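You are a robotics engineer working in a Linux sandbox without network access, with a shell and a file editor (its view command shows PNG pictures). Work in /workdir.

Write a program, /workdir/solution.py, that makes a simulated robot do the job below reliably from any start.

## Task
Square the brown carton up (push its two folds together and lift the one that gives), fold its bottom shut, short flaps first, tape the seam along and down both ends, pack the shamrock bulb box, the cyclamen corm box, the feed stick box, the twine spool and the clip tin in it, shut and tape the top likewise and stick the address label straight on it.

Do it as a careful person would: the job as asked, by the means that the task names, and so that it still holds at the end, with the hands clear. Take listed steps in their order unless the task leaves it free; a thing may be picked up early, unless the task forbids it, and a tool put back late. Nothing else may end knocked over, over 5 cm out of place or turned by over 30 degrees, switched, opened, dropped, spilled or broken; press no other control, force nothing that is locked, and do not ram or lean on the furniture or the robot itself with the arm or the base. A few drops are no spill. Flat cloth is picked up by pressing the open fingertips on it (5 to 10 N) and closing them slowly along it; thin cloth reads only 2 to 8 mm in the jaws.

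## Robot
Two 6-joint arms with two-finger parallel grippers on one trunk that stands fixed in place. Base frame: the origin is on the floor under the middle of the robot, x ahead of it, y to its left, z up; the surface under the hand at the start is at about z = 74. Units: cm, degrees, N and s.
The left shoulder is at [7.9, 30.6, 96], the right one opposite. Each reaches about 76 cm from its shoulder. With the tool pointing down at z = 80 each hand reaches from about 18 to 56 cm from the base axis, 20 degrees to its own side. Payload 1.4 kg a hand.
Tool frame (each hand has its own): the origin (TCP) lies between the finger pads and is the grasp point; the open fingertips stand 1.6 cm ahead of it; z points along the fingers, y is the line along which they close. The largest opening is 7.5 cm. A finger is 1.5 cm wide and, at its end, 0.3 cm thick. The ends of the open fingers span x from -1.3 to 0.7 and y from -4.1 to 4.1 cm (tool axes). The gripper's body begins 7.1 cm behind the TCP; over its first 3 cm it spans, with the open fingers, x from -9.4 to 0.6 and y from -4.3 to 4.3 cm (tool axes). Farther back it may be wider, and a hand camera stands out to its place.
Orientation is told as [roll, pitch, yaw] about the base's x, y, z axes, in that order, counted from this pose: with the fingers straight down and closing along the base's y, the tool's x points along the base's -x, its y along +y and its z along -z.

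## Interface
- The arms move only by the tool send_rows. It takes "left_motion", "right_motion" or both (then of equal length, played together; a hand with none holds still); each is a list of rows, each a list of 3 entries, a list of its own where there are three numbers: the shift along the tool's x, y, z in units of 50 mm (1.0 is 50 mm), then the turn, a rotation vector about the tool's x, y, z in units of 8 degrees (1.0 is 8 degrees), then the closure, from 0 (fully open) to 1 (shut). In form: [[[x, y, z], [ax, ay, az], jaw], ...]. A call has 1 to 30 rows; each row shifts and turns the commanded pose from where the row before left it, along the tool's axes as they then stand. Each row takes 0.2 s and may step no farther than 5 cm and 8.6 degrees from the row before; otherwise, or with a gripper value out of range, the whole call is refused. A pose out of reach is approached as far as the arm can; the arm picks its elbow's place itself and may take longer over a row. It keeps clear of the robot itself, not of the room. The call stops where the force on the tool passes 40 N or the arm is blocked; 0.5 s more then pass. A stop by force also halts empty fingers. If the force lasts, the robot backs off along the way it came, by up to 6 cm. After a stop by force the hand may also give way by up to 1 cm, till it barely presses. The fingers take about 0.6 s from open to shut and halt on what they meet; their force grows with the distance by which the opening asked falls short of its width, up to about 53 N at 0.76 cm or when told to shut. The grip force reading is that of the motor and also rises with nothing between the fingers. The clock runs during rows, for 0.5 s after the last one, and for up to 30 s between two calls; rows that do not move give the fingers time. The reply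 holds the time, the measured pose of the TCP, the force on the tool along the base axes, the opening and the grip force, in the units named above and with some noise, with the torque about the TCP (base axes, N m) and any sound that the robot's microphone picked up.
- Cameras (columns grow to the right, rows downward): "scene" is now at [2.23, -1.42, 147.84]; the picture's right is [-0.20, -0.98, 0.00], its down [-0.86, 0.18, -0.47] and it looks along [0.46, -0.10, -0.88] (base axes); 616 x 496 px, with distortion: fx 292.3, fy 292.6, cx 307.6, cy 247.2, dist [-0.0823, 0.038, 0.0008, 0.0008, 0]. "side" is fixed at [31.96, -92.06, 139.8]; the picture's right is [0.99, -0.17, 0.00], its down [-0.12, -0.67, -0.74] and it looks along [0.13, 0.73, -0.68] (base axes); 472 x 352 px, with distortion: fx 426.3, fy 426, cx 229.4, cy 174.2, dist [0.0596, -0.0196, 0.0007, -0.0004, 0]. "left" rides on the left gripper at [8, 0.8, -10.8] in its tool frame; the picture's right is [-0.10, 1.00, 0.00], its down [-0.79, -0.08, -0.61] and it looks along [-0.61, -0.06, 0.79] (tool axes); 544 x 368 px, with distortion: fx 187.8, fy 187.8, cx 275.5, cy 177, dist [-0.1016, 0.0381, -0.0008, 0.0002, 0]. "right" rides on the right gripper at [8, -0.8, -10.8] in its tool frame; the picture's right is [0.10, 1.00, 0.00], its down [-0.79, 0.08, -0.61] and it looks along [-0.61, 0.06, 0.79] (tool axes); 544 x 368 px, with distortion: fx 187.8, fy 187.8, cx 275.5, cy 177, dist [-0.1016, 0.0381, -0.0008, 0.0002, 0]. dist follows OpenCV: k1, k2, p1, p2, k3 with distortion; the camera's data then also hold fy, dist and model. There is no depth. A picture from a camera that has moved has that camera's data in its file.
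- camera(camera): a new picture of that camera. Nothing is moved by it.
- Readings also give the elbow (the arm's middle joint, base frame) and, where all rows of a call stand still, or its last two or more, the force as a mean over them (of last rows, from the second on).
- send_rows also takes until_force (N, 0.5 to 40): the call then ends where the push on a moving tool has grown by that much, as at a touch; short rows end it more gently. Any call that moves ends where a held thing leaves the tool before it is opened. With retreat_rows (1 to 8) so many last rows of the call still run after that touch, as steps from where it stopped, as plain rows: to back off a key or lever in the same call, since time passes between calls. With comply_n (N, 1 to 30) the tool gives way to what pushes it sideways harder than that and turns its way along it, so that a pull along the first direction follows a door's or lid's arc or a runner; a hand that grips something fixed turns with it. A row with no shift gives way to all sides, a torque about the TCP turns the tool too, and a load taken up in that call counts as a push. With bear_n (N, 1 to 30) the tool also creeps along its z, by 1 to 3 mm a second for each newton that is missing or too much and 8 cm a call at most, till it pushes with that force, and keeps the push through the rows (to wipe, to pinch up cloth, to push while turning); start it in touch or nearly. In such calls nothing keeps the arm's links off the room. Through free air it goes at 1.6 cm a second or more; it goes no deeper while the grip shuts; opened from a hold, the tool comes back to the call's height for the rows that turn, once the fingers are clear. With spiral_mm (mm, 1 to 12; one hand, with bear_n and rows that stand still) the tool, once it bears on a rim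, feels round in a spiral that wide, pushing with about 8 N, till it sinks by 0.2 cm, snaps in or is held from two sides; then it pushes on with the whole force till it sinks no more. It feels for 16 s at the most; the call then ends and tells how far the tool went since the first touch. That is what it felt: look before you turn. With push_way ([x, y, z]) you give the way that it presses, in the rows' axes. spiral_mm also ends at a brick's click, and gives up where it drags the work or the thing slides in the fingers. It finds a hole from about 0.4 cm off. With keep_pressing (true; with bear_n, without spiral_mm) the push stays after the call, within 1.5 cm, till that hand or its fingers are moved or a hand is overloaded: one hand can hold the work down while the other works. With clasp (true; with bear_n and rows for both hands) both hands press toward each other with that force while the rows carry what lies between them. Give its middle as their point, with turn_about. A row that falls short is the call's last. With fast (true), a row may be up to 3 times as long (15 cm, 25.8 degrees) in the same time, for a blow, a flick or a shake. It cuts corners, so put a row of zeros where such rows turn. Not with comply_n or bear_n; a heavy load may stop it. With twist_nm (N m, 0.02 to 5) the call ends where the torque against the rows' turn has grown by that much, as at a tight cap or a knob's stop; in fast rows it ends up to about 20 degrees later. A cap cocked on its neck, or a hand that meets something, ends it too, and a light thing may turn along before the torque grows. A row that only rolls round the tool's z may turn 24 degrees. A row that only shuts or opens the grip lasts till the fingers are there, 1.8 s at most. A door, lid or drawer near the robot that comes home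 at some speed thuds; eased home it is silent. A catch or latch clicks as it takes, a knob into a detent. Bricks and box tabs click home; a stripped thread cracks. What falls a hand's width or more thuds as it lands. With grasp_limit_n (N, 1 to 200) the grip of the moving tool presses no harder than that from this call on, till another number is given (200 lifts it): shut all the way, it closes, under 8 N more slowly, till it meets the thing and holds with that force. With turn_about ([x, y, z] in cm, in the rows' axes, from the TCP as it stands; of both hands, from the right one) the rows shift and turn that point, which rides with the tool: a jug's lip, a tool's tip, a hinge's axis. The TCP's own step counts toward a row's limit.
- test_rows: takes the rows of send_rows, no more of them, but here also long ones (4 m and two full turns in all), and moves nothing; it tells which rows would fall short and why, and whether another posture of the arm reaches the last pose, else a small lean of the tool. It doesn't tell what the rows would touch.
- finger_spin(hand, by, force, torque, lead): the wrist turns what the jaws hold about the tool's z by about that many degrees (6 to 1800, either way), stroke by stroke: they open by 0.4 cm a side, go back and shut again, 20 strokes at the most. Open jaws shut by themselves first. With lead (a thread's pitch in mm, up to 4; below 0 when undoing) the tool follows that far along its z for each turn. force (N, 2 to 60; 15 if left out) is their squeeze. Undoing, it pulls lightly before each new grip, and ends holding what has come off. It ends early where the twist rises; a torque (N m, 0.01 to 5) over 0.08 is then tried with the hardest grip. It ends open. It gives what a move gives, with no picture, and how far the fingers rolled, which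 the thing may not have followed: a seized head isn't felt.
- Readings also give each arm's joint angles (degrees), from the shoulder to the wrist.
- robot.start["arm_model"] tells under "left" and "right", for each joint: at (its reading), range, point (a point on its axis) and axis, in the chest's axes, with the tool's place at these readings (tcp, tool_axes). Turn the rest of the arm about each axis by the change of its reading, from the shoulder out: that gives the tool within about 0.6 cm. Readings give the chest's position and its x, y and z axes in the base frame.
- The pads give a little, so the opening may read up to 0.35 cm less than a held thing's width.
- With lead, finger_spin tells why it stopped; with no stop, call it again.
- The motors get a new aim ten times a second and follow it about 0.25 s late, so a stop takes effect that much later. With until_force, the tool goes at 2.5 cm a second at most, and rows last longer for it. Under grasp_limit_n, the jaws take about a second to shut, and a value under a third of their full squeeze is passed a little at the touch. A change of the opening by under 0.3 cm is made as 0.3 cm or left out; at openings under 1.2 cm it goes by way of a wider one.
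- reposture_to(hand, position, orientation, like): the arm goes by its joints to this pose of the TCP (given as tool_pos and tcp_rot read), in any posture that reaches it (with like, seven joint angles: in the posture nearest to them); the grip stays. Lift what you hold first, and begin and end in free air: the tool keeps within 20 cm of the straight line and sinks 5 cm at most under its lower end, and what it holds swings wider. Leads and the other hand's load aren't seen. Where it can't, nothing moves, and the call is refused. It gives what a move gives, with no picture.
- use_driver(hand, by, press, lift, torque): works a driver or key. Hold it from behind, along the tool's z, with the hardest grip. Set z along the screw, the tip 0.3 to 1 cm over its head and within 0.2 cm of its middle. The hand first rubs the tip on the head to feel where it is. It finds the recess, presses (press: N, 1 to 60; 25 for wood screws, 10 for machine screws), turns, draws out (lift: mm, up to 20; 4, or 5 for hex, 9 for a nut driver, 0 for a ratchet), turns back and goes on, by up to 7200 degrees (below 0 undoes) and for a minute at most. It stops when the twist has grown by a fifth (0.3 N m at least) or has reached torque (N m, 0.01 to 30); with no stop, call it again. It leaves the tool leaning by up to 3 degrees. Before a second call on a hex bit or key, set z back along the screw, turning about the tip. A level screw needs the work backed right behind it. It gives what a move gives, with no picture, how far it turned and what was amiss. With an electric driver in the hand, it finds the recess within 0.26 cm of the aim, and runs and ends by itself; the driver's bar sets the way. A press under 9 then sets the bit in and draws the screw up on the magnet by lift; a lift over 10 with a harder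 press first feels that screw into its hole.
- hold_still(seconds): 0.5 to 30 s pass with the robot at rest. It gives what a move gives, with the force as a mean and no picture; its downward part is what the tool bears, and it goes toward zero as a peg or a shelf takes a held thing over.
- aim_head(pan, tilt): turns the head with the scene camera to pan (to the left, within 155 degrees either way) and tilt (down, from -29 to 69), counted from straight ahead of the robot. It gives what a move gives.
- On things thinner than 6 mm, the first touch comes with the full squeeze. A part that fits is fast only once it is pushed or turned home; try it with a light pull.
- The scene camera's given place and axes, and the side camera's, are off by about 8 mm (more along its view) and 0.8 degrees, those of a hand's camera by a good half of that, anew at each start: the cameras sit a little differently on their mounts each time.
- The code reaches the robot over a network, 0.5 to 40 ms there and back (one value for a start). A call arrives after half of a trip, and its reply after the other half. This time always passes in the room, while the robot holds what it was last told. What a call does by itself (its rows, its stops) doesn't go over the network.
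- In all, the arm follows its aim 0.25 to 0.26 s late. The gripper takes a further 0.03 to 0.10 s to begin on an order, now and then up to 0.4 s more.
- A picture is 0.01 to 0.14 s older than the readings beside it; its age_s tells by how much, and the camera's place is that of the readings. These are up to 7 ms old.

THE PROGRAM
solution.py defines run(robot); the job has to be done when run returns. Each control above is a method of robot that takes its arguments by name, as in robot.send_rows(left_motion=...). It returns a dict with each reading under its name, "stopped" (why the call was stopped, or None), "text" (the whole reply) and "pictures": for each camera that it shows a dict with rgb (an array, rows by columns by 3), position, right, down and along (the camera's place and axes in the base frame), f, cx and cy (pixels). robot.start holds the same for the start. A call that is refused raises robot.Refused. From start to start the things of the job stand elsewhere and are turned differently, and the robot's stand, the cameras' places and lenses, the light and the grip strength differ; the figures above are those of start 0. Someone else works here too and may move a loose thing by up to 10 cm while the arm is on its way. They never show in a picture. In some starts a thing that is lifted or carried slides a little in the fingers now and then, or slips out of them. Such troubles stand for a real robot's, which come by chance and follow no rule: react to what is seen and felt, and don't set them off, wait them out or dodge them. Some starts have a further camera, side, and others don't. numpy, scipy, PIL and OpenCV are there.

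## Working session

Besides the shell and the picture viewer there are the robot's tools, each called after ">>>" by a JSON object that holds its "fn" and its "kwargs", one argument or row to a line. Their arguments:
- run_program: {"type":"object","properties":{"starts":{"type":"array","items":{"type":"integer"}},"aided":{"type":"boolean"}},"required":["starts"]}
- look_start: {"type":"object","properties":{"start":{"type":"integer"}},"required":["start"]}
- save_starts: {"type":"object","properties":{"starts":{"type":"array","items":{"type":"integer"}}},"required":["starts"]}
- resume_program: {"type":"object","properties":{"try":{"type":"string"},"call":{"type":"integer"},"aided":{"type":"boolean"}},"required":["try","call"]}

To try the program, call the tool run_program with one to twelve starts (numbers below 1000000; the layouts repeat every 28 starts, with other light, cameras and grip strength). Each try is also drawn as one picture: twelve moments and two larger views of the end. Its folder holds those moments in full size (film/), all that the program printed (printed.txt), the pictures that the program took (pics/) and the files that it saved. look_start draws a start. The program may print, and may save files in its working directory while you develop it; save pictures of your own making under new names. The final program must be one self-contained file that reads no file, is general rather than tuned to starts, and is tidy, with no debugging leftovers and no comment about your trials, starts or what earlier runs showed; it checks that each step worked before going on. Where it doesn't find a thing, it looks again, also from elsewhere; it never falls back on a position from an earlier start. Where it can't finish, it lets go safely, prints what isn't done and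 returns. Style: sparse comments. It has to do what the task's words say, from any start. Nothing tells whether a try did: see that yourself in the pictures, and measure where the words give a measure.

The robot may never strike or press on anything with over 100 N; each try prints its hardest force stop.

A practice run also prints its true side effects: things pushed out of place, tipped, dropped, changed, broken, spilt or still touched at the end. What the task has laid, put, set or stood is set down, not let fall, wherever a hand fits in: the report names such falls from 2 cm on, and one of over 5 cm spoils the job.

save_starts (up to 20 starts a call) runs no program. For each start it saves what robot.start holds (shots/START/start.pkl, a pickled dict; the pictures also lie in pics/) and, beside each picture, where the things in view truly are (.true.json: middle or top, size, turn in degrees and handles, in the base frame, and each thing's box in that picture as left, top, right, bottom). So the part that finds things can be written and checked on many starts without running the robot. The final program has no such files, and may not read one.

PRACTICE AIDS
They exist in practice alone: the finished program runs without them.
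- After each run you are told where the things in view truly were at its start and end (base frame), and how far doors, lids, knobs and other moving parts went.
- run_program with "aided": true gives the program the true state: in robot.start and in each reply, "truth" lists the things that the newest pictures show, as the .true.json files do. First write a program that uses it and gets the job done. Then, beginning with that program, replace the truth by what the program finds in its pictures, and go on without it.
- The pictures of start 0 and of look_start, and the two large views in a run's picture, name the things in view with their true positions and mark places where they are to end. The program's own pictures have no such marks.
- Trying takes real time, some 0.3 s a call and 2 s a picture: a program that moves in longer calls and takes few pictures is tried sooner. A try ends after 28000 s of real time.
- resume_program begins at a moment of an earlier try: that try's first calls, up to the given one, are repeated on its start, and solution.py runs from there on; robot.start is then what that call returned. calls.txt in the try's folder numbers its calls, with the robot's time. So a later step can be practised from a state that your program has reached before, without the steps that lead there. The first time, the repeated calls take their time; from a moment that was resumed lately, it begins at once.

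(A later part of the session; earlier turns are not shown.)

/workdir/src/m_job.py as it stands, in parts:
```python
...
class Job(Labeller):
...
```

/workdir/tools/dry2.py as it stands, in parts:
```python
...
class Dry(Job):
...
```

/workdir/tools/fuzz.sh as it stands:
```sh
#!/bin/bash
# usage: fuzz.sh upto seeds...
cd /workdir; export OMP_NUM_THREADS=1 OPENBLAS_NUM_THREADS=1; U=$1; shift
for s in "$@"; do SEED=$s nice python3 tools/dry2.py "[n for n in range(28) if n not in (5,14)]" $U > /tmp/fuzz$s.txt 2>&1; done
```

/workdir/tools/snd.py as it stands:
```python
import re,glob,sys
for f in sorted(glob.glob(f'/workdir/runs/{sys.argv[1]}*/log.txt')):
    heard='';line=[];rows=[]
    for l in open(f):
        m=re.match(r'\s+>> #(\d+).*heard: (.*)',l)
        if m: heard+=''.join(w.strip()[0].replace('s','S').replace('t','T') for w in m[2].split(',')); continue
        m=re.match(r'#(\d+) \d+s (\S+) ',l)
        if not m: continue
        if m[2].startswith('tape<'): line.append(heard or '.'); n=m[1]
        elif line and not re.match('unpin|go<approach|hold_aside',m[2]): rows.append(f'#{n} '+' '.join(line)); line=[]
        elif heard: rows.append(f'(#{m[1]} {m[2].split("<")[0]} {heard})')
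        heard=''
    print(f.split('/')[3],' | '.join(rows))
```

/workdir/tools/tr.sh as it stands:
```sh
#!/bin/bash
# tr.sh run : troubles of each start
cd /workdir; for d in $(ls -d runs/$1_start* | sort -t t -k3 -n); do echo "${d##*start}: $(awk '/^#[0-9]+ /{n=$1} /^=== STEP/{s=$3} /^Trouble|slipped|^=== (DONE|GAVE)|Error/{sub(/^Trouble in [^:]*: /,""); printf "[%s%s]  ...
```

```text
truly, at the start (base frame, cm): brown carton middle [54.6, -28.4, 74.2], turned -100.0 degrees; shamrock bulb box middle [43.9, -8.2, 76.0], turned -149.0 degrees; brown carton inside top [50.2, -27.6, 82.8], turned -100.0 degrees; cyclamen corm box middle [67.8, 10.3, 76.0], turned -106.0 degrees; feed stick box middle [56.5, 16.1, 75.2], turned -157.0 degrees; twine spool middle [38.8, 0.6, 75.9], turned 63.0 degrees; clip tin middle [47.2, 6.9, 75.5], turned 53.0 degrees; address label middle [59.0, -6.0, 81.5], turned -90.0 degrees; spider plantlet middle [49.9, 53.3, 79.8], turned 90.0 degrees; brown carton left bottom flap middle [46.4, -23.4, 74.9], turned to 0.0 degrees (shut 90.0, open 0.0); brown carton front bottom flap middle [45.4, -26.8, 74.2], turned to 0.0 degrees (shut 90.0, open 0.0); spider plantlet middle [56.9, 53.3, 79.8], turned 90.0 degrees; blue vial middle [51.5, 64.0, 78.1], turned 90.0 degrees; brown carton left wall middle [55.2, -24.9, 74.9], turned to 2.0 degrees (shut 90.0, open 0.0); brown carton back bottom flap middle [42.4, -43.5, 75.2], turned to 0.0 degrees (shut 90.0, open 0.0); cuttings block middle [60.5, 53.5, 76.1], turned -90.0 degrees
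truly, at the end (base frame, cm): brown carton middle [47.4, -13.1, 79.2], turned -43.0 degrees; shamrock bulb box middle [48.7, -20.8, 76.7], turned 137.0 degrees; brown carton inside top [41.5, -19.4, 74.8], turned -43.0 degrees; cyclamen corm box middle [44.7, -25.7, 76.7], turned 137.0 degrees; feed stick box middle [39.2, -12.0, 75.9], turned -42.0 degrees; twine spool middle [34.2, -15.9, 76.6], turned -59.0 degrees; clip tin middle [39.4, -20.2, 75.8], turned 150.0 degrees; address label middle [38.6, -22.7, 84.5], turned -132.0 degrees; spider plantlet middle [49.9, 53.3, 79.8], turned 90.0 degrees; brown carton back wall middle [35.6, -25.9, 79.2], turned to 90.3 degrees (shut 90.0, open 0.0); brown carton back top flap middle [38.5, -22.7, 84.3], turned to 90.2 degrees (shut 90.0, open 0.0); spider plantlet middle [56.9, 53.3, 79.8], turned 90.0 degrees; blue vial middle [51.5, 64.0, 78.1], turned 90.0 degrees; brown carton right top flap middle [47.2, -24.8, 83.9], turned to 90.0 degrees (shut 90.0, open 0.0); brown carton right wall middle [50.4, -27.8, 79.2], turned to 89.7 degrees (shut 90.0, open 0.0); red tape gun middle [51.6, -69.6, 76.9], turned 9.0 degrees
truly, parts that move: brown carton left bottom flap turns from 90 (shut) to 0 (open) degrees: 0 at the start, 0 to 129.8 on the way, 89.7 at the end; brown carton front bottom flap turns from 90 (shut) to 0 (open) degrees: 0 at the start, 0 to 90.3 on the way, 90 at the end; brown carton left wall turns from 90 (shut) to 0 (open) degrees: 2 at the start, 2 to 135 on the way, 89.7 at the end; brown carton back bottom flap turns from 90 (shut) to 0 (open) degrees: 0 at the start, 0 to 90.3 on the way, 90 at the end; brown carton right bottom flap turns from 90 (shut) to 0 (open) degrees: -0 at the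 start, -0 to 128.6 on the way, 89.7 at the end; brown carton back wall turns from 90 (shut) to 0 (open) degrees: 178 at the start, 45 to 178 on the way, 90.3 at the end; brown carton back top flap turns from 90 (shut) to 0 (open) degrees: 0 at the start, -2.9 to 90.3 on the way, 90.2 at the end; brown carton left top flap turns from 90 (shut) to 0 (open) degrees: 0 at the start, 0 to 127.4 on the way, 90 at the end

start 210: the program ran to its end; ended at 1395 s after 542 calls; force stops 0; side effects: none; picture: runs/132_start210/film.png
truly, at the start (base frame, cm): shamrock bulb box middle [45.3, 34.2, 76.0], turned -69.0 degrees; brown carton inside top [45.0, -6.5, 82.8], turned -90.0 degrees; cyclamen corm box middle [38.9, 14.9, 76.0], turned 86.0 degrees; feed stick box middle [48.8, 15.8, 75.2], turned -148.0 degrees; twine spool middle [67.1, 26.5, 75.9], turned -1.0 degrees; clip tin middle [36.1, 30.4, 75.5], turned 97.0 degrees; address label middle [59.0, 14.0, 81.5], turned -90.0 degrees; brown carton left bottom flap middle [40.5, -3.0, 74.9], turned to 0.0 degrees (shut 90.0, open 0.0); brown carton front bottom flap middle [40.1, -6.5, 74.2], turned to 0.0 degrees (shut 90.0, open 0.0); brown carton left wall middle [49.5, -3.0, 74.9], turned to 2.0 degrees (shut 90.0, open 0.0); brown carton back bottom flap middle [40.1, -23.5, 75.2], turned to 0.0 degrees (shut 90.0, open 0.0); label feeder middle [61.6, 14.0, 77.7], turned -90.0 degrees; brown carton right bottom flap middle [40.5, -27.0, 74.5], turned to -0.0 degrees (shut 90.0, open 0.0); brown carton back wall middle [49.5, -23.5, 75.2], turned to 178.0 degrees (shut 90.0, open 0.0); brown carton left top flap middle [58.5, -3.0, 74.9], turned to 0.0 degrees (shut 90.0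, open 0.0); brown carton front top flap middle [58.9, -6.5, 74.2], turned to 0.0 degrees (shut 90.0, open 0.0)
truly, at the end (base frame, cm): brown carton middle [47.2, -12.9, 79.2], turned -43.0 degrees; shamrock bulb box middle [48.2, -20.5, 76.7], turned 139.0 degrees; brown carton inside top [41.3, -19.3, 74.8], turned -43.0 degrees; cyclamen corm box middle [44.6, -25.7, 76.7], turned -41.0 degrees; feed stick box middle [39.2, -11.5, 75.9], turned -43.0 degrees; twine spool middle [39.6, -19.8, 76.2], turned 36.0 degrees; clip tin middle [34.6, -15.7, 76.2], turned -113.0 degrees; address label middle [37.9, -21.5, 84.5], turned -132.0 degrees; brown carton back wall middle [35.4, -25.6, 79.2], turned to 90.1 degrees (shut 90.0, open 0.0); brown carton back top flap middle [38.3, -22.5, 84.3], turned to 90.2 degrees (shut 90.0, open 0.0); red tape gun middle [51.0, -49.3, 76.9], turned 10.0 degrees; brown carton right top flap middle [47.1, -24.6, 83.9], turned to 90.0 degrees (shut 90.0, open 0.0); brown carton right wall middle [50.2, -27.5, 79.2], turned to 89.9 degrees (shut 90.0, open 0.0); brown carton back bottom flap middle [38.3, -22.5, 74.2], turned to 90.0 degrees (shut 90.0, open 0.0); spider plantlet middle [49.8, 73.3, 79.8], turned 90.0 degrees; brown carton left top flap middle [35.5, -13.9, 83.9], turned to 90.0 degrees (shut 90.0, open 0.0)
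truly, parts that move: brown carton left bottom flap turns from 90 (shut) to 0 (open) degrees: 0 at the start, 0 to 130.1 on the way, 89.7 at the end; brown carton front bottom flap turns from 90 (shut) to 0 (open) degrees: 0 at the start, -0.1 to 90.3 on the way, 90 at the end; brown carton left wall turns from 90 (shut) to 0 (open) degrees: 2 at the start, 2 to 111.3 on the way, 89.9 at the end; brown carton back bottom flap turns from 90 (shut) to 0 (open) degrees: 0 at the start, 0 to 90.3 on the way, 90 at the end; brown carton right bottom flap turns from 90 (shut) to 0 (open) degrees: -0 at the start, -0 to 130 on the way, 89.7 at the end; brown carton back wall turns from 90 (shut) to 0 (open) degrees: 178 at the start, 45 to 178 on the way, 90.1 at the end; brown carton left top flap turns from 90 (shut) to 0 (open) degrees: 0 at the start, 0 to 127.9 on the way, 90 at the end; brown carton front top flap turns from 90 (shut) to 0 (open) degrees: 0 at the start, 0 to 90.3 on the way, 90.2 at the end

start 211: the program ran to its end; ended at 1362 s after 524 calls; force stops 0; side effects: none; picture: runs/132_start211/film.png
truly, at the start (base frame, cm): shamrock bulb box middle [37.4, 8.5, 76.0], turned 97.0 degrees; brown carton inside top [48.2, -12.6, 82.8], turned -112.0 degrees; cyclamen corm box middle [58.7, 29.8, 76.0], turned -146.0 degrees; feed stick box middle [40.0, 29.7, 75.2], turned -144.0 degrees; twine spool middle [67.3, 21.8, 75.9], turned 0.0 degrees; clip tin middle [46.2, 15.7, 75.5], turned 58.0 degrees; address label middle [58.3, 9.4, 81.5], turned -90.0 degrees; brown carton front bottom flap middle [43.6, -10.7, 74.2], turned to 0.0 degrees (shut 90.0, open 0.0); brown carton left bottom flap middle [45.3, -7.6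, 74.9], turned to 0.0 degrees (shut 90.0, open 0.0); brown carton back bottom flap middle [37.2, -26.5, 75.2], turned to 0.0 degrees (shut 90.0, open 0.0); label feeder middle [60.9, 9.4, 77.7], turned -90.0 degrees; brown carton right bottom flap middle [36.3, -29.9, 74.5], turned to -0.0 degrees (shut 90.0, open 0.0); brown carton left wall middle [53.6, -11.0, 74.9], turned to 2.0 degrees (shut 90.0, open 0.0); brown carton back wall middle [45.9, -30.0, 75.2], turned to 178.0 degrees (shut 90.0, open 0.0); brown carton right wall middle [44.6, -33.3, 74.5], turned to 2.0 degrees (shut 90.0, open 0.0)
truly, at the end (base frame, cm): brown carton middle [49.0, -12.3, 79.2], turned -43.0 degrees; shamrock bulb box middle [50.0, -20.0, 76.7], turned 138.0 degrees; brown carton inside top [43.1, -18.6, 74.8], turned -43.0 degrees; cyclamen corm box middle [45.9, -24.9, 76.7], turned 139.0 degrees; feed stick box middle [41.5, -11.6, 75.9], turned -41.0 degrees; twine spool middle [41.3, -19.8, 76.2], turned 58.0 degrees; clip tin middle [37.1, -16.0, 76.2], turned 154.0 degrees; address label middle [40.1, -20.6, 84.5], turned -131.0 degrees; brown carton back wall middle [37.1, -25.0, 79.2], turned to 89.9 degrees (shut 90.0, open 0.0); brown carton back top flap middle [40.1, -21.8, 84.3], turned to 90.2 degrees (shut 90.0, open 0.0); red tape gun middle [52.1, -53.6, 76.9], turned 18.0 degrees; spider plantlet middle [49.9, 68.3, 79.8], turned 90.0 degrees; brown carton right top flap middle [48.8, -24.0, 83.9], turned to 90.0 degrees (shut 90.0, open 0.0); brown carton right wall middle [52.0, -27.0, 79.2], turned to 90.1 degrees (shut 90.0, open 0.0); brown carton back bottom flap middle [40.1, -21.8, 74.2], turned to 90.0 degrees (shut 90.0, open 0.0); spider plantlet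 middle [56.9, 68.3, 79.8], turned 90.0 degrees
truly, parts that move: brown carton front bottom flap turns from 90 (shut) to 0 (open) degrees: 0 at the start, -0.2 to 90.3 on the way, 90 at the end; brown carton left bottom flap turns from 90 (shut) to 0 (open) degrees: 0 at the start, 0 to 132.1 on the way, 89.7 at the end; brown carton back bottom flap turns from 90 (shut) to 0 (open) degrees: 0 at the start, 0 to 90.3 on the way, 90 at the end; brown carton right bottom flap turns from 90 (shut) to 0 (open) degrees: -0 at the start, -0 to 131.2 on the way, 89.7 at the end; brown carton left wall turns from 90 (shut) to 0 (open) degrees: 2 at the start, 2 to 135 on the way, 90.1 at the end; brown carton back wall turns from 90 (shut) to 0 (open) degrees: 178 at the start, 45 to 178 on the way, 89.9 at the end; brown carton right wall turns from 90 (shut) to 0 (open) degrees: 2 at the start, 2 to 135 on the way, 90.1 at the end; brown carton right top flap turns from 90 (shut) to 0 (open) degrees: -0 at the start, -0 to 124.6 on the way, 90 at the end

start 212: the program ran to its end; ended at 1329 s after 523 calls; force stops 0; side effects: none; picture: runs/132_start212/film.png
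truly, at the start (base frame, cm): shamrock bulb box middle [43.5, 22.0, 76.0], turned -70.0 degrees; brown carton inside top [40.0, -16.5, 82.8], turned -90.0 degrees; cyclamen corm box middle [34.1, 4.7, 76.0], turned 95.0 degrees; feed stick box middle [36.4, 13.0, 75.2], turned 169.0 degrees; twine spool middle [28.9, 22.0, 75.9], turned -28.0 degrees; clip tin middle [62.3, 23.8, 75.5], turned -35.0 degrees; address label middle [54.0, 4.0, 81.5], turned -90.0 degrees; brown carton left bottom flap middle [35.5, -13.0, 74.9], turned to 0.0 degrees (shut 90.0, open 0.0); brown carton front bottom flap middle [35.1, -16.5, 74.2], turned to 0.0 degrees (shut 90.0, open 0.0); brown carton left wall middle [44.5, -13.0, 74.9], turned to 2.0 degrees (shut 90.0, open 0.0); brown carton back bottom flap middle [35.1, -33.5, 75.2], turned to 0.0 degrees (shut 90.0, open 0.0); brown carton left top flap middle [53.5, -13.0, 74.9], turned to 0.0 degrees (shut 90.0, open 0.0); brown carton back wall middle [44.5, -33.5, 75.2], turned to 178.0 degrees (shut 90.0, open 0.0); brown carton right bottom flap middle [35.5, -37.0, 74.5], turned to -0.0 degrees (shut 90.0, open 0.0); brown carton front top flap middle [53.9, -16.5, 74.2], turned to 0.0 degrees (shut 90.0, open 0.0); brown carton right wall middle [44.5, -37.0, 74.5], turned to 2.0 degrees (shut 90.0, open 0.0)
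truly, at the end (base frame, cm): brown carton middle [49.6, -15.2, 79.2], turned -46.0 degrees; shamrock bulb box middle [50.3, -22.4, 76.7], turned -48.0 degrees; brown carton inside top [43.3, -21.2, 74.8], turned -46.0 degrees; cyclamen corm box middle [46.0, -27.4, 76.7], turned 135.0 degrees; feed stick box middle [40.9, -14.1, 75.9], turned 149.0 degrees; twine spool middle [37.0, -17.7, 76.6], turned 27.0 degrees; clip tin middle [42.1, -22.0, 75.8], turned -40.0 degrees; address label middle [39.5, -23.4, 84.5], turned -136.0 degrees; red tape gun middle [45.3, -59.6, 76.9], turned 9.0 degrees; brown carton back wall middle [37.1, -27.3, 79.2], turned to 90.1 degrees (shut 90.0, open 0.0); brown carton back top flap middle [40.2, -24.3, 84.3], turned to 90.2 degrees (shut 90.0, open 0.0); spider plantlet middle [51.9, 63.3, 79.8], turned 90.0 degrees; brown carton right top flap middle [48.8, -26.9, 83.9], turned to 90.0 degrees (shut 90.0, open 0.0); brown carton right wall middle [51.8, -30.0, 79.2], turned to 89.9 degrees (shut 90.0, open 0.0); brown carton back bottom flap middle [40.2, -24.3, 74.2], turned to 90.0 degrees (shut 90.0, open 0.0); brown carton left top flap middle [37.9, -15.6, 83.9], turned to 90.0 degrees (shut 90.0, open 0.0)
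truly, parts that move: brown carton left bottom flap turns from 90 (shut) to 0 (open) degrees: 0 at the start, 0 to 128 on the way, 89.7 at the end; brown carton front bottom flap turns from 90 (shut) to 0 (open) degrees: 0 at the start, -0.3 to 90.3 on the way, 90 at the end; brown carton left wall turns from 90 (shut) to 0 (open) degrees: 2 at the start, 2 to 111.7 on the way, 89.9 at the end; brown carton back bottom flap turns from 90 (shut) to 0 (open) degrees: 0 at the start, 0 to 90.3 on the way, 90 at the end; brown carton left top flap turns from 90 (shut) to 0 (open) degrees: 0 at the start, 0 to 127.8 on the way, 90 at the end; brown carton back wall turns from 90 (shut) to 0 (open) degrees: 178 at the start, 45 to 178 on the way, 90.1 at the end; brown carton right bottom flap turns from 90 (shut) to 0 (open) degrees: -0 at the start, -0 to 127.8 on the way, 89.7 at the end; brown carton front top flap turns from 90 (shut) to 0 (open) degrees: 0 at the start, 0 to 90.3 on the way, 90.2 at the end

start 213: the program ran to its end; ended at 1327 s after 511 calls; force stops 0; side effects: none; picture: runs/132_start213/film.png
truly, at the start (base frame, cm): brown carton middle [37.0, -25.3, 74.2], turned -65.0 degrees; shamrock bulb box middle [33.4, 3.9, 76.0], turned 38.0 degrees; brown carton inside top [33.0, -27.1, 82.8], turned -65.0 degrees; cyclamen corm box middle [47.6, 2.2, 76.0], turned -96.0 degrees; feed stick box middle [38.8, 18.5, 75.2], turned -75.0 degrees; twine spool middle [54.7, 11.4, 75.9], turned -32.0 degrees; clip tin middle [52.7, 21.3, 75.5], turned -60.0 degrees; address label middle [55.5, -0.6, 81.5], turned -92.0 degrees; brown carton left wall middle [35.6, -22.1, 74.9], turned to 2.0 degrees (shut 90.0, open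 0.0); brown carton left bottom flap middle [27.4, -25.8, 74.9], turned to 0.0 degrees (shut 90.0, open 0.0); brown carton front bottom flap middle [28.5, -29.2, 74.2], turned to 0.0 degrees (shut 90.0, open 0.0); brown carton left top flap middle [43.7, -18.3, 74.9], turned to 0.0 degrees (shut 90.0, open 0.0); spider plantlet middle [44.9, 58.3, 79.8], turned 90.0 degrees; brown carton front top flap middle [45.6, -21.3, 74.2], turned to 0.0 degrees (shut 90.0, open 0.0); brown carton back wall middle [44.1, -40.7, 75.2], turned to 178.0 degrees (shut 90.0, open 0.0); spider plantlet middle [51.9, 58.3, 79.8], turned 90.0 degrees
truly, at the end (base frame, cm): brown carton middle [49.8, -19.6, 79.2], turned -47.0 degrees; shamrock bulb box middle [49.9, -26.8, 76.7], turned -46.0 degrees; brown carton inside top [43.5, -25.5, 74.8], turned -47.0 degrees; cyclamen corm box middle [45.8, -31.8, 76.7], turned 135.0 degrees; twine spool middle [41.8, -26.3, 76.2], turned 0.0 degrees; clip tin middle [37.7, -22.2, 76.2], turned 14.0 degrees; address label middle [39.7, -27.2, 84.5], turned -136.0 degrees; spider plantlet middle [44.9, 58.3, 79.8], turned 90.0 degrees; brown carton back wall middle [37.2, -31.5, 79.2], turned to 89.9 degrees (shut 90.0, open 0.0); brown carton back top flap middle [40.3, -28.5, 84.3], turned to 90.2 degrees (shut 90.0, open 0.0); spider plantlet middle [51.9, 58.3, 79.8], turned 90.0 degrees; brown carton right top flap middle [48.9, -31.2, 83.9], turned to 90.0 degrees (shut 90.0, open 0.0); blue vial middle [46.5, 69.0, 78.1], turned 90.0 degrees; brown carton left top flap middle [38.1, -19.8, 83.9], turned to 90.0 degrees (shut 90.0, open 0.0); brown carton back bottom flap middle [40.3, -28.5, 74.2], turned to 90.0 degrees (shut 90.0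, open 0.0); cuttings block middle [55.5, 58.5, 76.1], turned -90.0 degrees
truly, parts that move: brown carton left wall turns from 90 (shut) to 0 (open) degrees: 2 at the start, 2 to 135 on the way, 90.1 at the end; brown carton left bottom flap turns from 90 (shut) to 0 (open) degrees: 0 at the start, 0 to 129.1 on the way, 89.7 at the end; brown carton front bottom flap turns from 90 (shut) to 0 (open) degrees: 0 at the start, -0.6 to 90.3 on the way, 90 at the end; brown carton left top flap turns from 90 (shut) to 0 (open) degrees: 0 at the start, 0 to 125.7 on the way, 90 at the end; brown carton front top flap turns from 90 (shut) to 0 (open) degrees: 0 at the start, 0 to 90.3 on the way, 90.2 at the end; brown carton back wall turns from 90 (shut) to 0 (open) degrees: 178 at the start, 45 to 178 on the way, 89.9 at the end; brown carton back bottom flap turns from 90 (shut) to 0 (open) degrees: 0 at the start, -0.8 to 90.3 on the way, 90 at the end; brown carton back top flap turns from 90 (shut) to 0 (open) degrees: 0 at the start, -0.6 to 90.3 on the way, 90.2 at the end

start 214: the program ran to its end; ended at 1501 s after 582 calls; force stops 0; side effects: none; picture: runs/132_start214/film.png
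truly, at the start (base frame, cm): shamrock bulb box middle [43.4, 1.2, 76.0], turned 180.0 degrees; brown carton inside top [49.9, -18.8, 82.8], turned -76.0 degrees; cyclamen corm box middle [47.9, 12.9, 76.0], turned -21.0 degrees; feed stick box middle [53.2, 30.1, 75.2], turned 91.0 degrees; twine spool middle [42.2, 30.3, 75.9], turned -60.0 degrees; clip tin middle [66.7, 26.4, 75.5], turned -101.0 degrees; address label middle [62.4, 5.9, 81.5], turned -81.0 degrees; brown carton left bottom flap middle [44.6, -16.5, 74.9], turned to 0.0 degrees (shut 90.0, open 0.0); brown carton front bottom flap middle [45.1, -20.0, 74.2], turned to 0.0 degrees (shut 90.0, open 0.0); brown carton left wall middle [53.3, -14.3, 74.9], turned to 2.0 degrees (shut 90.0, open 0.0); brown carton back bottom flap middle [49.2, -36.5, 75.2], turned to 0.0 degrees (shut 90.0, open 0.0); brown carton right bottom flap middle [50.5, -39.8, 74.5], turned to -0.0 degrees (shut 90.0, open 0.0); brown carton left top flap middle [62.0, -12.1, 74.9], turned to 0.0 degrees (shut 90.0, open 0.0); brown carton back wall middle [58.3, -34.2, 75.2], turned to 178.0 degrees (shut 90.0, open 0.0); brown carton front top flap middle [63.3, -15.5, 74.2], turned to 0.0 degrees (shut 90.0, open 0.0); brown carton right wall middle [59.2, -37.6, 74.5], turned to 2.0 degrees (shut 90.0, open 0.0)
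truly, at the end (base frame, cm): shamrock bulb box middle [50.9, -18.9, 76.7], turned 142.0 degrees; brown carton inside top [44.3, -18.0, 74.8], turned -42.0 degrees; cyclamen corm box middle [47.5, -24.0, 76.7], turned 143.0 degrees; feed stick box middle [42.7, -10.4, 75.9], turned -42.0 degrees; twine spool middle [43.0, -18.6, 76.2], turned 56.0 degrees; clip tin middle [38.4, -14.8, 76.2], turned -64.0 degrees; address label middle [41.0, -20.6, 84.5], turned -131.0 degrees; brown carton back wall middle [38.5, -24.4, 79.2], turned to 89.9 degrees (shut 90.0, open 0.0); brown carton back top flap middle [41.4, -21.2, 84.3], turned to 90.2 degrees (shut 90.0, open 0.0); brown carton right top flap middle [50.1, -23.3, 83.9], turned to 90.0 degrees (shut 90.0, open 0.0); spider plantlet middle [54.9, 68.3, 79.8], turned 90.0 degrees; brown carton back bottom flap middle [41.4, -21.2, 74.2], turned to 90.0 degrees (shut 90.0, open 0.0); brown carton right wall middle [53.3, -26.2, 79.2], turned to 90.1 degrees (shut 90.0, open 0.0); red tape gun middle [58.9, -56.6, 76.9], turned 25.0 degrees
truly, parts that move: brown carton left bottom flap turns from 90 (shut) to 0 (open) degrees: 0 at the start, 0 to 131.6 on the way, 89.7 at the end; brown carton front bottom flap turns from 90 (shut) to 0 (open) degrees: 0 at the start, -0.6 to 90.3 on the way, 90 at the end; brown carton left wall turns from 90 (shut) to 0 (open) degrees: 2 at the start, 2 to 113.3 on the way, 90.1 at the end; brown carton back bottom flap turns from 90 (shut) to 0 (open) degrees: 0 at the start, 0 to 90.3 on the way, 90 at the end; brown carton right bottom flap turns from 90 (shut) to 0 (open) degrees: -0 at the start, -0 to 129.6 on the way, 89.7 at the end; brown carton left top flap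 turns from 90 (shut) to 0 (open) degrees: 0 at the start, 0 to 128.1 on the way, 90 at the end; brown carton back wall turns from 90 (shut) to 0 (open) degrees: 178 at the start, 45 to 178 on the way, 89.9 at the end; brown carton front top flap turns from 90 (shut) to 0 (open) degrees: 0 at the start, 0 to 90.3 on the way, 90.2 at the end

start 215: the program ran to its end; ended at 1290 s after 509 calls; force stops 0; side effects: none; picture: runs/132_start215/film.png
truly, at the start (base frame, cm): shamrock bulb box middle [43.8, 25.5, 76.0], turned 74.0 degrees; brown carton inside top [45.4, -13.6, 82.8], turned -109.0 degrees; cyclamen corm box middle [49.1, 16.0, 76.0], turned 179.0 degrees; feed stick box middle [52.7, 29.8, 75.2], turned 97.0 degrees; twine spool middle [44.0, 6.3, 75.9], turned 12.0 degrees; clip tin middle [62.7, 19.9, 75.5], turned -96.0 degrees; address label middle [64.0, 7.5, 81.5], turned -94.0 degrees; brown carton front bottom flap middle [40.8, -12.0, 74.2], turned to 0.0 degrees (shut 90.0, open 0.0); brown carton left bottom flap middle [42.2, -8.8, 74.9], turned to 0.0 degrees (shut 90.0, open 0.0); brown carton back bottom flap middle [35.3, -28.1, 75.2], turned to 0.0 degrees (shut 90.0, open 0.0); brown carton right bottom flap middle [34.6, -31.5, 74.5], turned to -0.0 degrees (shut 90.0, open 0.0); brown carton left wall middle [50.8, -11.7, 74.9], turned to 2.0 degrees (shut 90.0, open 0.0); brown carton back wall middle [44.2, -31.1, 75.2], turned to 178.0 degrees (shut 90.0, open 0.0); brown carton right wall middle [43.1, -34.4, 74.5], turned to 2.0 degrees (shut 90.0, open 0.0); spider plantlet middle [49.9, 68.3, 79.8], turned 90.0 degrees; brown carton left top flap middle [59.3, -14.5, 74.9], turned to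 0.0 degrees (shut 90.0, open 0.0)
truly, at the end (base frame, cm): brown carton middle [50.6, -12.5, 79.2], turned -43.0 degrees; brown carton inside top [44.7, -18.9, 74.8], turned -43.0 degrees; cyclamen corm box middle [47.5, -25.1, 76.7], turned -40.0 degrees; twine spool middle [42.9, -19.9, 76.2], turned 90.0 degrees; clip tin middle [38.0, -16.0, 76.2], turned -60.0 degrees; address label middle [41.5, -21.3, 84.5], turned -133.0 degrees; red tape gun middle [47.9, -54.2, 76.9], turned 9.0 degrees; brown carton back wall middle [38.8, -25.3, 79.2], turned to 90.3 degrees (shut 90.0, open 0.0); brown carton back top flap middle [41.7, -22.1, 84.3], turned to 90.2 degrees (shut 90.0, open 0.0); brown carton right top flap middle [50.4, -24.3, 83.9], turned to 89.9 degrees (shut 90.0, open 0.0); spider plantlet middle [56.9, 68.3, 79.8], turned 90.0 degrees; brown carton right wall middle [53.6, -27.2, 79.2], turned to 89.7 degrees (shut 90.0, open 0.0); brown carton back bottom flap middle [41.7, -22.1, 74.2], turned to 90.0 degrees (shut 90.0, open 0.0)
truly, parts that move: brown carton front bottom flap turns from 90 (shut) to 0 (open) degrees: 0 at the start, 0 to 90.2 on the way, 90 at the end; brown carton left bottom flap turns from 90 (shut) to 0 (open) degrees: 0 at the start, 0 to 131.1 on the way, 89.7 at the end; brown carton back bottom flap turns from 90 (shut) to 0 (open) degrees: 0 at the start, 0 to 90.3 on the way, 90 at the end; brown carton right bottom flap turns from 90 (shut) to 0 (open) degrees: -0 at the start, -0 to 128.7 on the way, 89.7 at the end; brown carton left wall turns from 90 (shut) to 0 (open) degrees: 2 at the start, 2 to 93 on the way, 89.7 at the end; brown carton back wall turns from 90 (shut) to 0 (open) degrees: 178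 at the start, 45 to 178 on the way, 90.3 at the end; brown carton right wall turns from 90 (shut) to 0 (open) degrees: 2 at the start, 2 to 135 on the way, 89.7 at the end; brown carton left top flap turns from 90 (shut) to 0 (open) degrees: 0 at the start, 0 to 124.9 on the way, 89.9 at the end

start 216: the program ran to its end; ended at 1424 s after 547 calls; force stops 0; side effects: none; picture: runs/132_start216/film.png
truly, at the start (base frame, cm): brown carton middle [43.8, -32.2, 74.2], turned -67.0 degrees; shamrock bulb box middle [29.1, -13.1, 76.0], turned 96.0 degrees; brown carton inside top [39.7, -33.9, 82.8], turned -67.0 degrees; cyclamen corm box middle [38.2, -8.5, 76.0], turned 27.0 degrees; feed stick box middle [48.0, 12.9, 75.2], turned 5.0 degrees; twine spool middle [40.4, 5.5, 75.9], turned -137.0 degrees; clip tin middle [69.2, 1.3, 75.5], turned 109.0 degrees; address label middle [54.7, -6.9, 81.5], turned -94.0 degrees; brown carton left bottom flap middle [34.1, -32.5, 74.9], turned to 0.0 degrees (shut 90.0, open 0.0); brown carton front bottom flap middle [35.1, -35.9, 74.2], turned to 0.0 degrees (shut 90.0, open 0.0); brown carton left wall middle [42.4, -29.0, 74.9], turned to 2.0 degrees (shut 90.0, open 0.0); spider plantlet middle [44.9, 53.3, 79.8], turned 90.0 degrees; brown carton left top flap middle [50.7, -25.5, 74.9], turned to 0.0 degrees (shut 90.0, open 0.0); spider plantlet middle [51.9, 53.3, 79.8], turned 90.0 degrees; brown carton front top flap middle [52.4, -28.5, 74.2], turned to 0.0 degrees (shut 90.0, open 0.0); brown carton back bottom flap middle [41.8, -51.5, 75.2], turned to 0.0 degrees (shut 90.0, open 0.0)
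truly, at the end (base frame, cm): brown carton middle [48.7, -25.2, 79.2], turned -61.0 degrees; shamrock bulb box middle [47.2, -32.7, 76.7], turned 120.0 degrees; brown carton inside top [41.2, -29.4, 74.8], turned -61.0 degrees; cyclamen corm box middle [41.8, -35.9, 76.7], turned 121.0 degrees; feed stick box middle [41.3, -21.6, 75.9], turned 122.0 degrees; twine spool middle [35.4, -23.9, 76.6], turned -17.0 degrees; clip tin middle [39.0, -29.5, 75.8], turned 108.0 degrees; address label middle [37.3, -30.5, 84.5], turned -150.0 degrees; spider plantlet middle [44.9, 53.3, 79.8], turned 90.0 degrees; brown carton back top flap middle [37.3, -31.5, 84.3], turned to 90.2 degrees (shut 90.0, open 0.0); brown carton back wall middle [33.5, -33.6, 79.2], turned to 90.0 degrees (shut 90.0, open 0.0); brown carton right top flap middle [45.0, -36.3, 83.9], turned to 90.0 degrees (shut 90.0, open 0.0); spider plantlet middle [51.9, 53.3, 79.8], turned 90.0 degrees; blue vial middle [46.5, 64.0, 78.1], turned 90.0 degrees; brown carton front top flap middle [45.0, -27.3, 84.3], turned to 90.2 degrees (shut 90.0, open 0.0); brown carton left top flap middle [37.3, -22.5, 83.9], turned to 90.0 degrees (shut 90.0, open 0.0)
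truly, parts that move: brown carton left bottom flap turns from 90 (shut) to 0 (open) degrees: 0 at the start, 0 to 126.6 on the way, 89.7 at the end; brown carton front bottom flap turns from 90 (shut) to 0 (open) degrees: 0 at the start, -0.4 to 90.3 on the way, 90 at the end; brown carton left wall turns from 90 (shut) to 0 (open) degrees: 2 at the start, 2 to 133.4 on the way, 90 at the end; brown carton left top flap turns from 90 (shut) to 0 (open) degrees: 0 at the start, 0 to 127.8 on the way, 90 at the end; brown carton front top flap turns from 90 (shut) to 0 (open) degrees: 0 at the start, -2.4 to 90.3 on the way, 90.2 at the end; brown carton back bottom flap turns from 90 (shut) to 0 (open) degrees: 0 at the start, 0 to 90.3 on the way, 90 at the end; brown carton back wall turns from 90 (shut) to 0 (open) degrees: 178 at the start, 46.6 to 178 on the way, 90 at the end; brown carton back top flap turns from 90 (shut) to 0 (open) degrees: 0 at the start, -0.8 to 90.3 on the way, 90.2 at the end

start 217: the program ran to its end; ended at 1429 s after 542 calls; force stops 0; side effects: none; picture: runs/132_start217/film.png
truly, at the start (base frame, cm): shamrock bulb box middle [49.9, 7.9, 76.0], turned -165.0 degrees; brown carton inside top [50.2, -15.2, 82.8], turned -111.0 degrees; cyclamen corm box middle [50.5, 27.1, 76.0], turned 91.0 degrees; feed stick box middle [36.7, 5.6, 75.2], turned -57.0 degrees; twine spool middle [45.7, 17.3, 75.9], turned 85.0 degrees; clip tin middle [64.6, 23.7, 75.5], turned -169.0 degrees; address label middle [61.2, 5.9, 81.5], turned -97.0 degrees; brown carton front bottom flap middle [45.6, -13.5, 74.2], turned to 0.0 degrees (shut 90.0, open 0.0); brown carton left bottom flap middle [47.2, -10.4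, 74.9], turned to 0.0 degrees (shut 90.0, open 0.0); spider plantlet middle [49.8, 63.3, 79.8], turned 90.0 degrees; brown carton back bottom flap middle [39.5, -29.4, 75.2], turned to 0.0 degrees (shut 90.0, open 0.0); brown carton right bottom flap middle [38.7, -32.8, 74.5], turned to -0.0 degrees (shut 90.0, open 0.0); brown carton left wall middle [55.6, -13.5, 74.9], turned to 2.0 degrees (shut 90.0, open 0.0); spider plantlet middle [56.8, 63.3, 79.8], turned 90.0 degrees; brown carton back wall middle [48.3, -32.7, 75.2], turned to 178.0 degrees (shut 90.0, open 0.0); blue vial middle [51.5, 74.0, 78.1], turned 90.0 degrees
truly, at the end (base frame, cm): shamrock bulb box middle [50.0, -19.8, 76.7], turned -41.0 degrees; brown carton inside top [43.2, -18.7, 74.8], turned -43.0 degrees; cyclamen corm box middle [46.2, -24.8, 76.7], turned 140.0 degrees; feed stick box middle [41.2, -11.5, 75.9], turned 138.0 degrees; twine spool middle [36.5, -15.4, 76.6], turned -179.0 degrees; clip tin middle [41.4, -19.7, 75.8], turned -157.0 degrees; address label middle [39.8, -21.1, 84.5], turned -133.0 degrees; spider plantlet middle [49.8, 63.3, 79.8], turned 90.0 degrees; brown carton back wall middle [37.3, -25.0, 79.2], turned to 90.2 degrees (shut 90.0, open 0.0); brown carton back top flap middle [40.2, -21.9, 84.3], turned to 90.2 degrees (shut 90.0, open 0.0); brown carton right top flap middle [48.9, -24.1, 83.9], turned to 90.0 degrees (shut 90.0, open 0.0); spider plantlet middle [56.8, 63.3, 79.8], turned 90.0 degrees; brown carton right wall middle [52.1, -27.1, 79.2], turned to 89.8 degrees (shut 90.0, open 0.0); brown carton back bottom flap middle [40.2, -21.9, 74.2], turned to 90.0 degrees (shut 90.0, open 0.0)
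truly, parts that move: brown carton front bottom flap turns from 90 (shut) to 0 (open) degrees: 0 at the start, -0.1 to 90.3 on the way, 90 at the end; brown carton left bottom flap turns from 90 (shut) to 0 (open) degrees: 0 at the start, 0 to 127.9 on the way, 89.7 at the end; brown carton back bottom flap turns from 90 (shut) to 0 (open) degrees: 0 at the start, 0 to 90.3 on the way, 90 at the end; brown carton right bottom flap turns from 90 (shut) to 0 (open) degrees: -0 at the start, -0 to 127.7 on the way, 89.7 at the end; brown carton left wall turns from 90 (shut) to 0 (open) degrees: 2 at the start, 2 to 111.3 on the way, 89.8 at the end; brown carton back wall turns from 90 (shut) to 0 (open) degrees: 178 at the start, 45 to 178 on the way, 90.2 at the end; brown carton right wall turns from 90 (shut) to 0 (open) degrees: 2 at the start, 2 to 135 on the way, 89.8 at the end; brown carton right top flap turns from 90 (shut) to 0 (open) degrees: -0 at the start, -0 to 124.2 on the way, 90 at the end
```

```bash
cd /workdir; n=$(ls runs | sort -n | tail -1 | cut -d_ -f1); tools/tr.sh $n | cut -c1-600; wc -l /tmp/fuzz*.txt; grep -h "FAIL\|Error" /tmp/fuzz*.txt | cut -c1-420
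```

```text
206: [10#540] === DONE at call 540 clock 1390 
207: [10#537] === DONE at call 537 clock 1394 
208: [6#379] the feed stick box has slipped from the right hand. [10#569] === DONE at call 569 clock 1450 
209: [10#533] === DONE at call 533 clock 1399 
210: [10#542] === DONE at call 542 clock 1395 
211: [10#524] === DONE at call 524 clock 1362 
212: [10#523] === DONE at call 523 clock 1329 
213: [10#511] === DONE at call 511 clock 1327 
214: [10#582] === DONE at call 582 clock 1501 
215: [10#509] === DONE at call 509 clock 1290 
216: [10#547] === DONE at call 547 clock 1424 
217: [10#542] === DONE at call 542 clock 1429 
   42 /tmp/fuzz1.txt
   32 /tmp/fuzz3.txt
   74 total
0/3: ~tw[42. -9.] fe>36,2 tw>33,10 cy>36,20 [r-59 l1] | d R d d d R cy>36,20 R d | sh>43,12 nodrag-fe tw>33,17 fe>36,4 cl>36,2 d d 54s FAIL 9 the jaws shut on more than the label label/take_label
1/3: ~sh[32. 19.] cy>30,10 slide[-3. -0.]9 [r-68 l17] | d R d d d R R d | drag-sh[1. 5.] sh>40,4 cy>30,4 fe>30,4 drag-tw[-1.  5.] tw>28,4 cl>30,4 d d 136s FAIL 9 the jaws shut on more than the label label/take_label
2/3: cy>40,4 tw>38,14 fe>48,14 [r-67 l18] | d R d d d R cy>40,24 R d | sh>40,4 cy>40,4 cl>40,4 d d 87s FAIL 9 the jaws shut on more than the label label/take_label
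3/3: cy>40,7 [r-58 l2] | d R d d d R R d | sh>50,4 cy>40,4 drag-fe[-5.  0.] tw>38,4 cl>40,4 d d 91s FAIL 9 the jaws shut on more than the label label/take_label
4/3: ~cl[44.  8.] fe>36,24 cl>36,37 [r-61 l50] | d R d d d R R d | sh>36,4 cy>36,4 tw>33,4 cl>36,4 d d 104s FAIL 9 the jaws shut on more than the label label/take_label
6/3: ~sh[34.  7.] cy>30,20 slide[-3. -0.]-17 [r-58 l2] | d R d d d R sh>30,7 fe>53,12 R d | cl>30,-6 d d 108s FAIL 9 the jaws shut on more than the label label/take_label
7/3: fe>40,32 cy>56,17 [r-60 l50] | d R d d d R R d | sh>40,4 drag-cy[-4. -3.] cy>40,4 fe>40,4 tw>38,4 cl>40,4 d d 97s FAIL 9 the jaws shut on more than the label label/take_label
8/3: fe>48,17 tw>33,7 slide[-13.   3.]-31 [r-68 l-8] | d R d d d R R d | sh>43,7 cy>36,17 cl>36,4 d d 206s FAIL 9 the jaws shut on more than the label label/take_label
9/3: sh>30,14 fe>40,12 slide[-2.  4.]-15 [r-58 l2] | d R d d d fe>36,4 R R d | cy>30,17 tw>28,-0 cl>30,-0 d d 137s FAIL 9 the jaws shut on more than the label label/take_label
10/3: cl>30,22 sh>40,22 fe>48,14 drag-cy[-5. -0.] cy>58,20 slide[-2.  3.]17 [r-68 l42] | d R d d d R R d | cy>30,-6 cl>30,-8 d d 121s FAIL 9 the jaws shut on more than the label label/take_label
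11/3: sh>36,30 drag-cy[-5.  0.] cy>53,32 slide[-7.  4.]-19 [r-68 l57] | d R d d d R R d | sh>36,-0 cy>36,-0 fe>36,-0 cl>36,-3 d d 134s FAIL 9 the jaws shut on more than the label label/take_label
12/3: ~cl[38.  9.] sh>48,7 cy>40,24 [r-59 l1] | d R d d d R R d | cl>50,7 cy>40,7 fe>40,10 tw>38,4 d d 88s FAIL 9 the jaws shut on more than the label label/take_label
13/3: tw>33,2 sh>36,12 slide[-8.  0.]0 [r-70 l40] | d R d d d R R d | nodrag-cy fe>46,-3 drag-cy[-8. -0.] cy>36,12 cl>36,-3 d d 67s FAIL 9 the jaws shut on more than the label label/take_label
15/3: ~sh[38. -2.] sh>48,24 cl>50,34 slide[-0.  3.]24 [r-58 l52] | d R d d d R R d | sh>36,4 cy>36,4 fe>36,4 tw>33,4 cl>36,4 d d 82s FAIL 9 the jaws shut on more than the label label/take_label
16/3: cy>30,32 fe>53,22 [r-60 l50] | d R d d d R R d | sh>33,-6 cy>33,-6 fe>30,-3 cl>30,-8 d d 66s FAIL 9 the jaws shut on more than the label label/take_label
17/3: slide[-3. -1.]-23 [r-58 l2] | d R d d d R R d | drag-cy[-5. -0.] cy>30,-0 tw>28,-0 cl>30,-0 d d 59s FAIL 9 the jaws shut on more than the label label/take_label
```

```bash
cd /workdir && pkill -f fuzz.sh; pkill -f dry2.py; cat >> tools/dry_more.py <<'E'
_label=Job.label
def _lb(s): s.width=0; _label(s)
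Dry.label=_lb
E
cp -r src old/src27; python3 tools/snd.py 132 | cut -c1-250
```

```text
132_start206 (#237 tape_up rr) | (#240 tape_along rrr) | (#246 tape_along rrrrrr) | (#249 tape_down rr) | (#250 tape_down S) | (#475 tape_up rSrr) | (#476 tape_up r) | (#478 tape_along rrr) | (#484 tape_along rrrrrr) | (#487 tape_down rrSr) | (#488 t
132_start207 (#222 tape_up rr) | (#225 tape_along rrr) | (#231 tape_along rrrrrr) | (#234 tape_down rr) | (#235 tape_down S) | (#472 tape_up rSrr) | (#475 tape_along rrr) | (#481 tape_along rrrrrr) | (#484 tape_down rrSr) | (#485 tape_down S)
132_start208 (#212 tape_up rr) | (#215 tape_along rrr) | (#221 tape_along rrrrrr) | (#224 tape_down rr) | (#225 tape_down S) | (#503 tape_up rSr) | (#504 tape_up r) | (#506 tape_along rrr) | (#512 tape_along rrrrrr) | (#515 tape_down rrSr) | (#516 ta
132_start209 (#226 tape_up rr) | (#229 tape_along rrrr) | (#235 tape_along rrrrrr) | (#238 tape_down rr) | (#239 tape_down S) | (#468 tape_up rSr) | (#469 tape_up r) | (#471 tape_along rrr) | (#477 tape_along rrrrrr) | (#480 tape_down rrSr) | (#481 t
132_start210 (#212 tape_up r) | (#213 tape_up r) | (#215 tape_along rrr) | (#221 tape_along rrrrrr) | (#224 tape_down rr) | (#225 tape_down S) | (#477 tape_up rSr) | (#478 tape_up r) | (#479 tape_up r) | (#480 tape_along rrr) | (#486 tape_along rrrrr
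132_start211 (#220 tape_up rr) | (#222 tape_up r) | (#223 tape_along rrr) | (#229 tape_along rrrrrr) | (#232 tape_down rr) | (#233 tape_down S) | (#458 tape_up rSr) | (#459 tape_up r) | (#460 tape_up r) | (#461 tape_along rrr) | (#467 tape_along rrrr
132_start212 (#209 tape_up rr) | (#212 tape_along rrr) | (#218 tape_along rrrrrr) | (#221 tape_down rr) | (#222 tape_down S) | (#457 tape_up rSrr) | (#458 tape_up r) | (#460 tape_along rrr) | (#466 tape_along rrrrrr) | (#469 tape_down rrSr) | (#470 t
132_start213 (#198 tape_up r) | (#201 tape_along rrr) | (#207 tape_along rrrrrr) | (#210 tape_down rr) | (#211 tape_down S) | (#445 tape_up rSr) | (#446 tape_up r) | (#448 tape_along rrr) | (#454 tape_along rrrrrr) | (#457 tape_down rrSr) | (#458 tap
132_start214 (#265 tape_up rr) | (#266 tape_up r) | (#268 tape_along rrr) | (#274 tape_along rrrrrr) | (#277 tape_down rr) | (#278 tape_down S) | (#516 tape_up rSr) | (#517 tape_up r) | (#519 tape_along rrr) | (#525 tape_along rrrrrrr) | (#528 tape_d
132_start215 (#207 tape_up rr) | (#210 tape_along rrr) | (#216 tape_along rrrrrr) | (#219 tape_down rr) | (#220 tape_down S) | (#443 tape_up rSrr) | (#446 tape_along rrr) | (#452 tape_along rrrrrr) | (#455 tape_down rrSr) | (#456 tape_down S)
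132_start216 (#269 tape_up rr) | (#272 tape_along rrr) | (#278 tape_along rrrrrr) | (#281 tape_down rr) | (#282 tape_down S) | (#482 tape_up rSr) | (#483 tape_up r) | (#485 tape_along rrr) | (#491 tape_along rrrrrr) | (#494 tape_down rrSr) | (#495 ta
132_start217 (#229 tape_up rr) | (#230 tape_up r) | (#232 tape_along rrr) | (#238 tape_along rrrrrr) | (#241 tape_down rr) | (#242 tape_down S) | (#477 tape_up rSrr) | (#480 tape_along rrr) | (#486 tape_along rrrrrr) | (#489 tape_down rrSr) | (#490 t
```

```bash
cd /workdir && python3 tools/wrap.py; python3 tools/unused.py; wc -l src/*.py; ls runs | tail -5
```

```text
unused Camera printed
unused Camera sheen
unused run
   145 src/a_kin.py
   255 src/b_rig.py
    50 src/c_shape.py
   156 src/d_plan.py
   131 src/e_things.py
   412 src/f_see.py
   176 src/g_eyes.py
   306 src/h_square.py
   154 src/i_fold.py
   234 src/j_tape.py
   257 src/k_pack.py
   115 src/l_label.py
   237 src/m_job.py
  2628 total
132_start213
132_start214
132_start215
132_start216
132_start217
```

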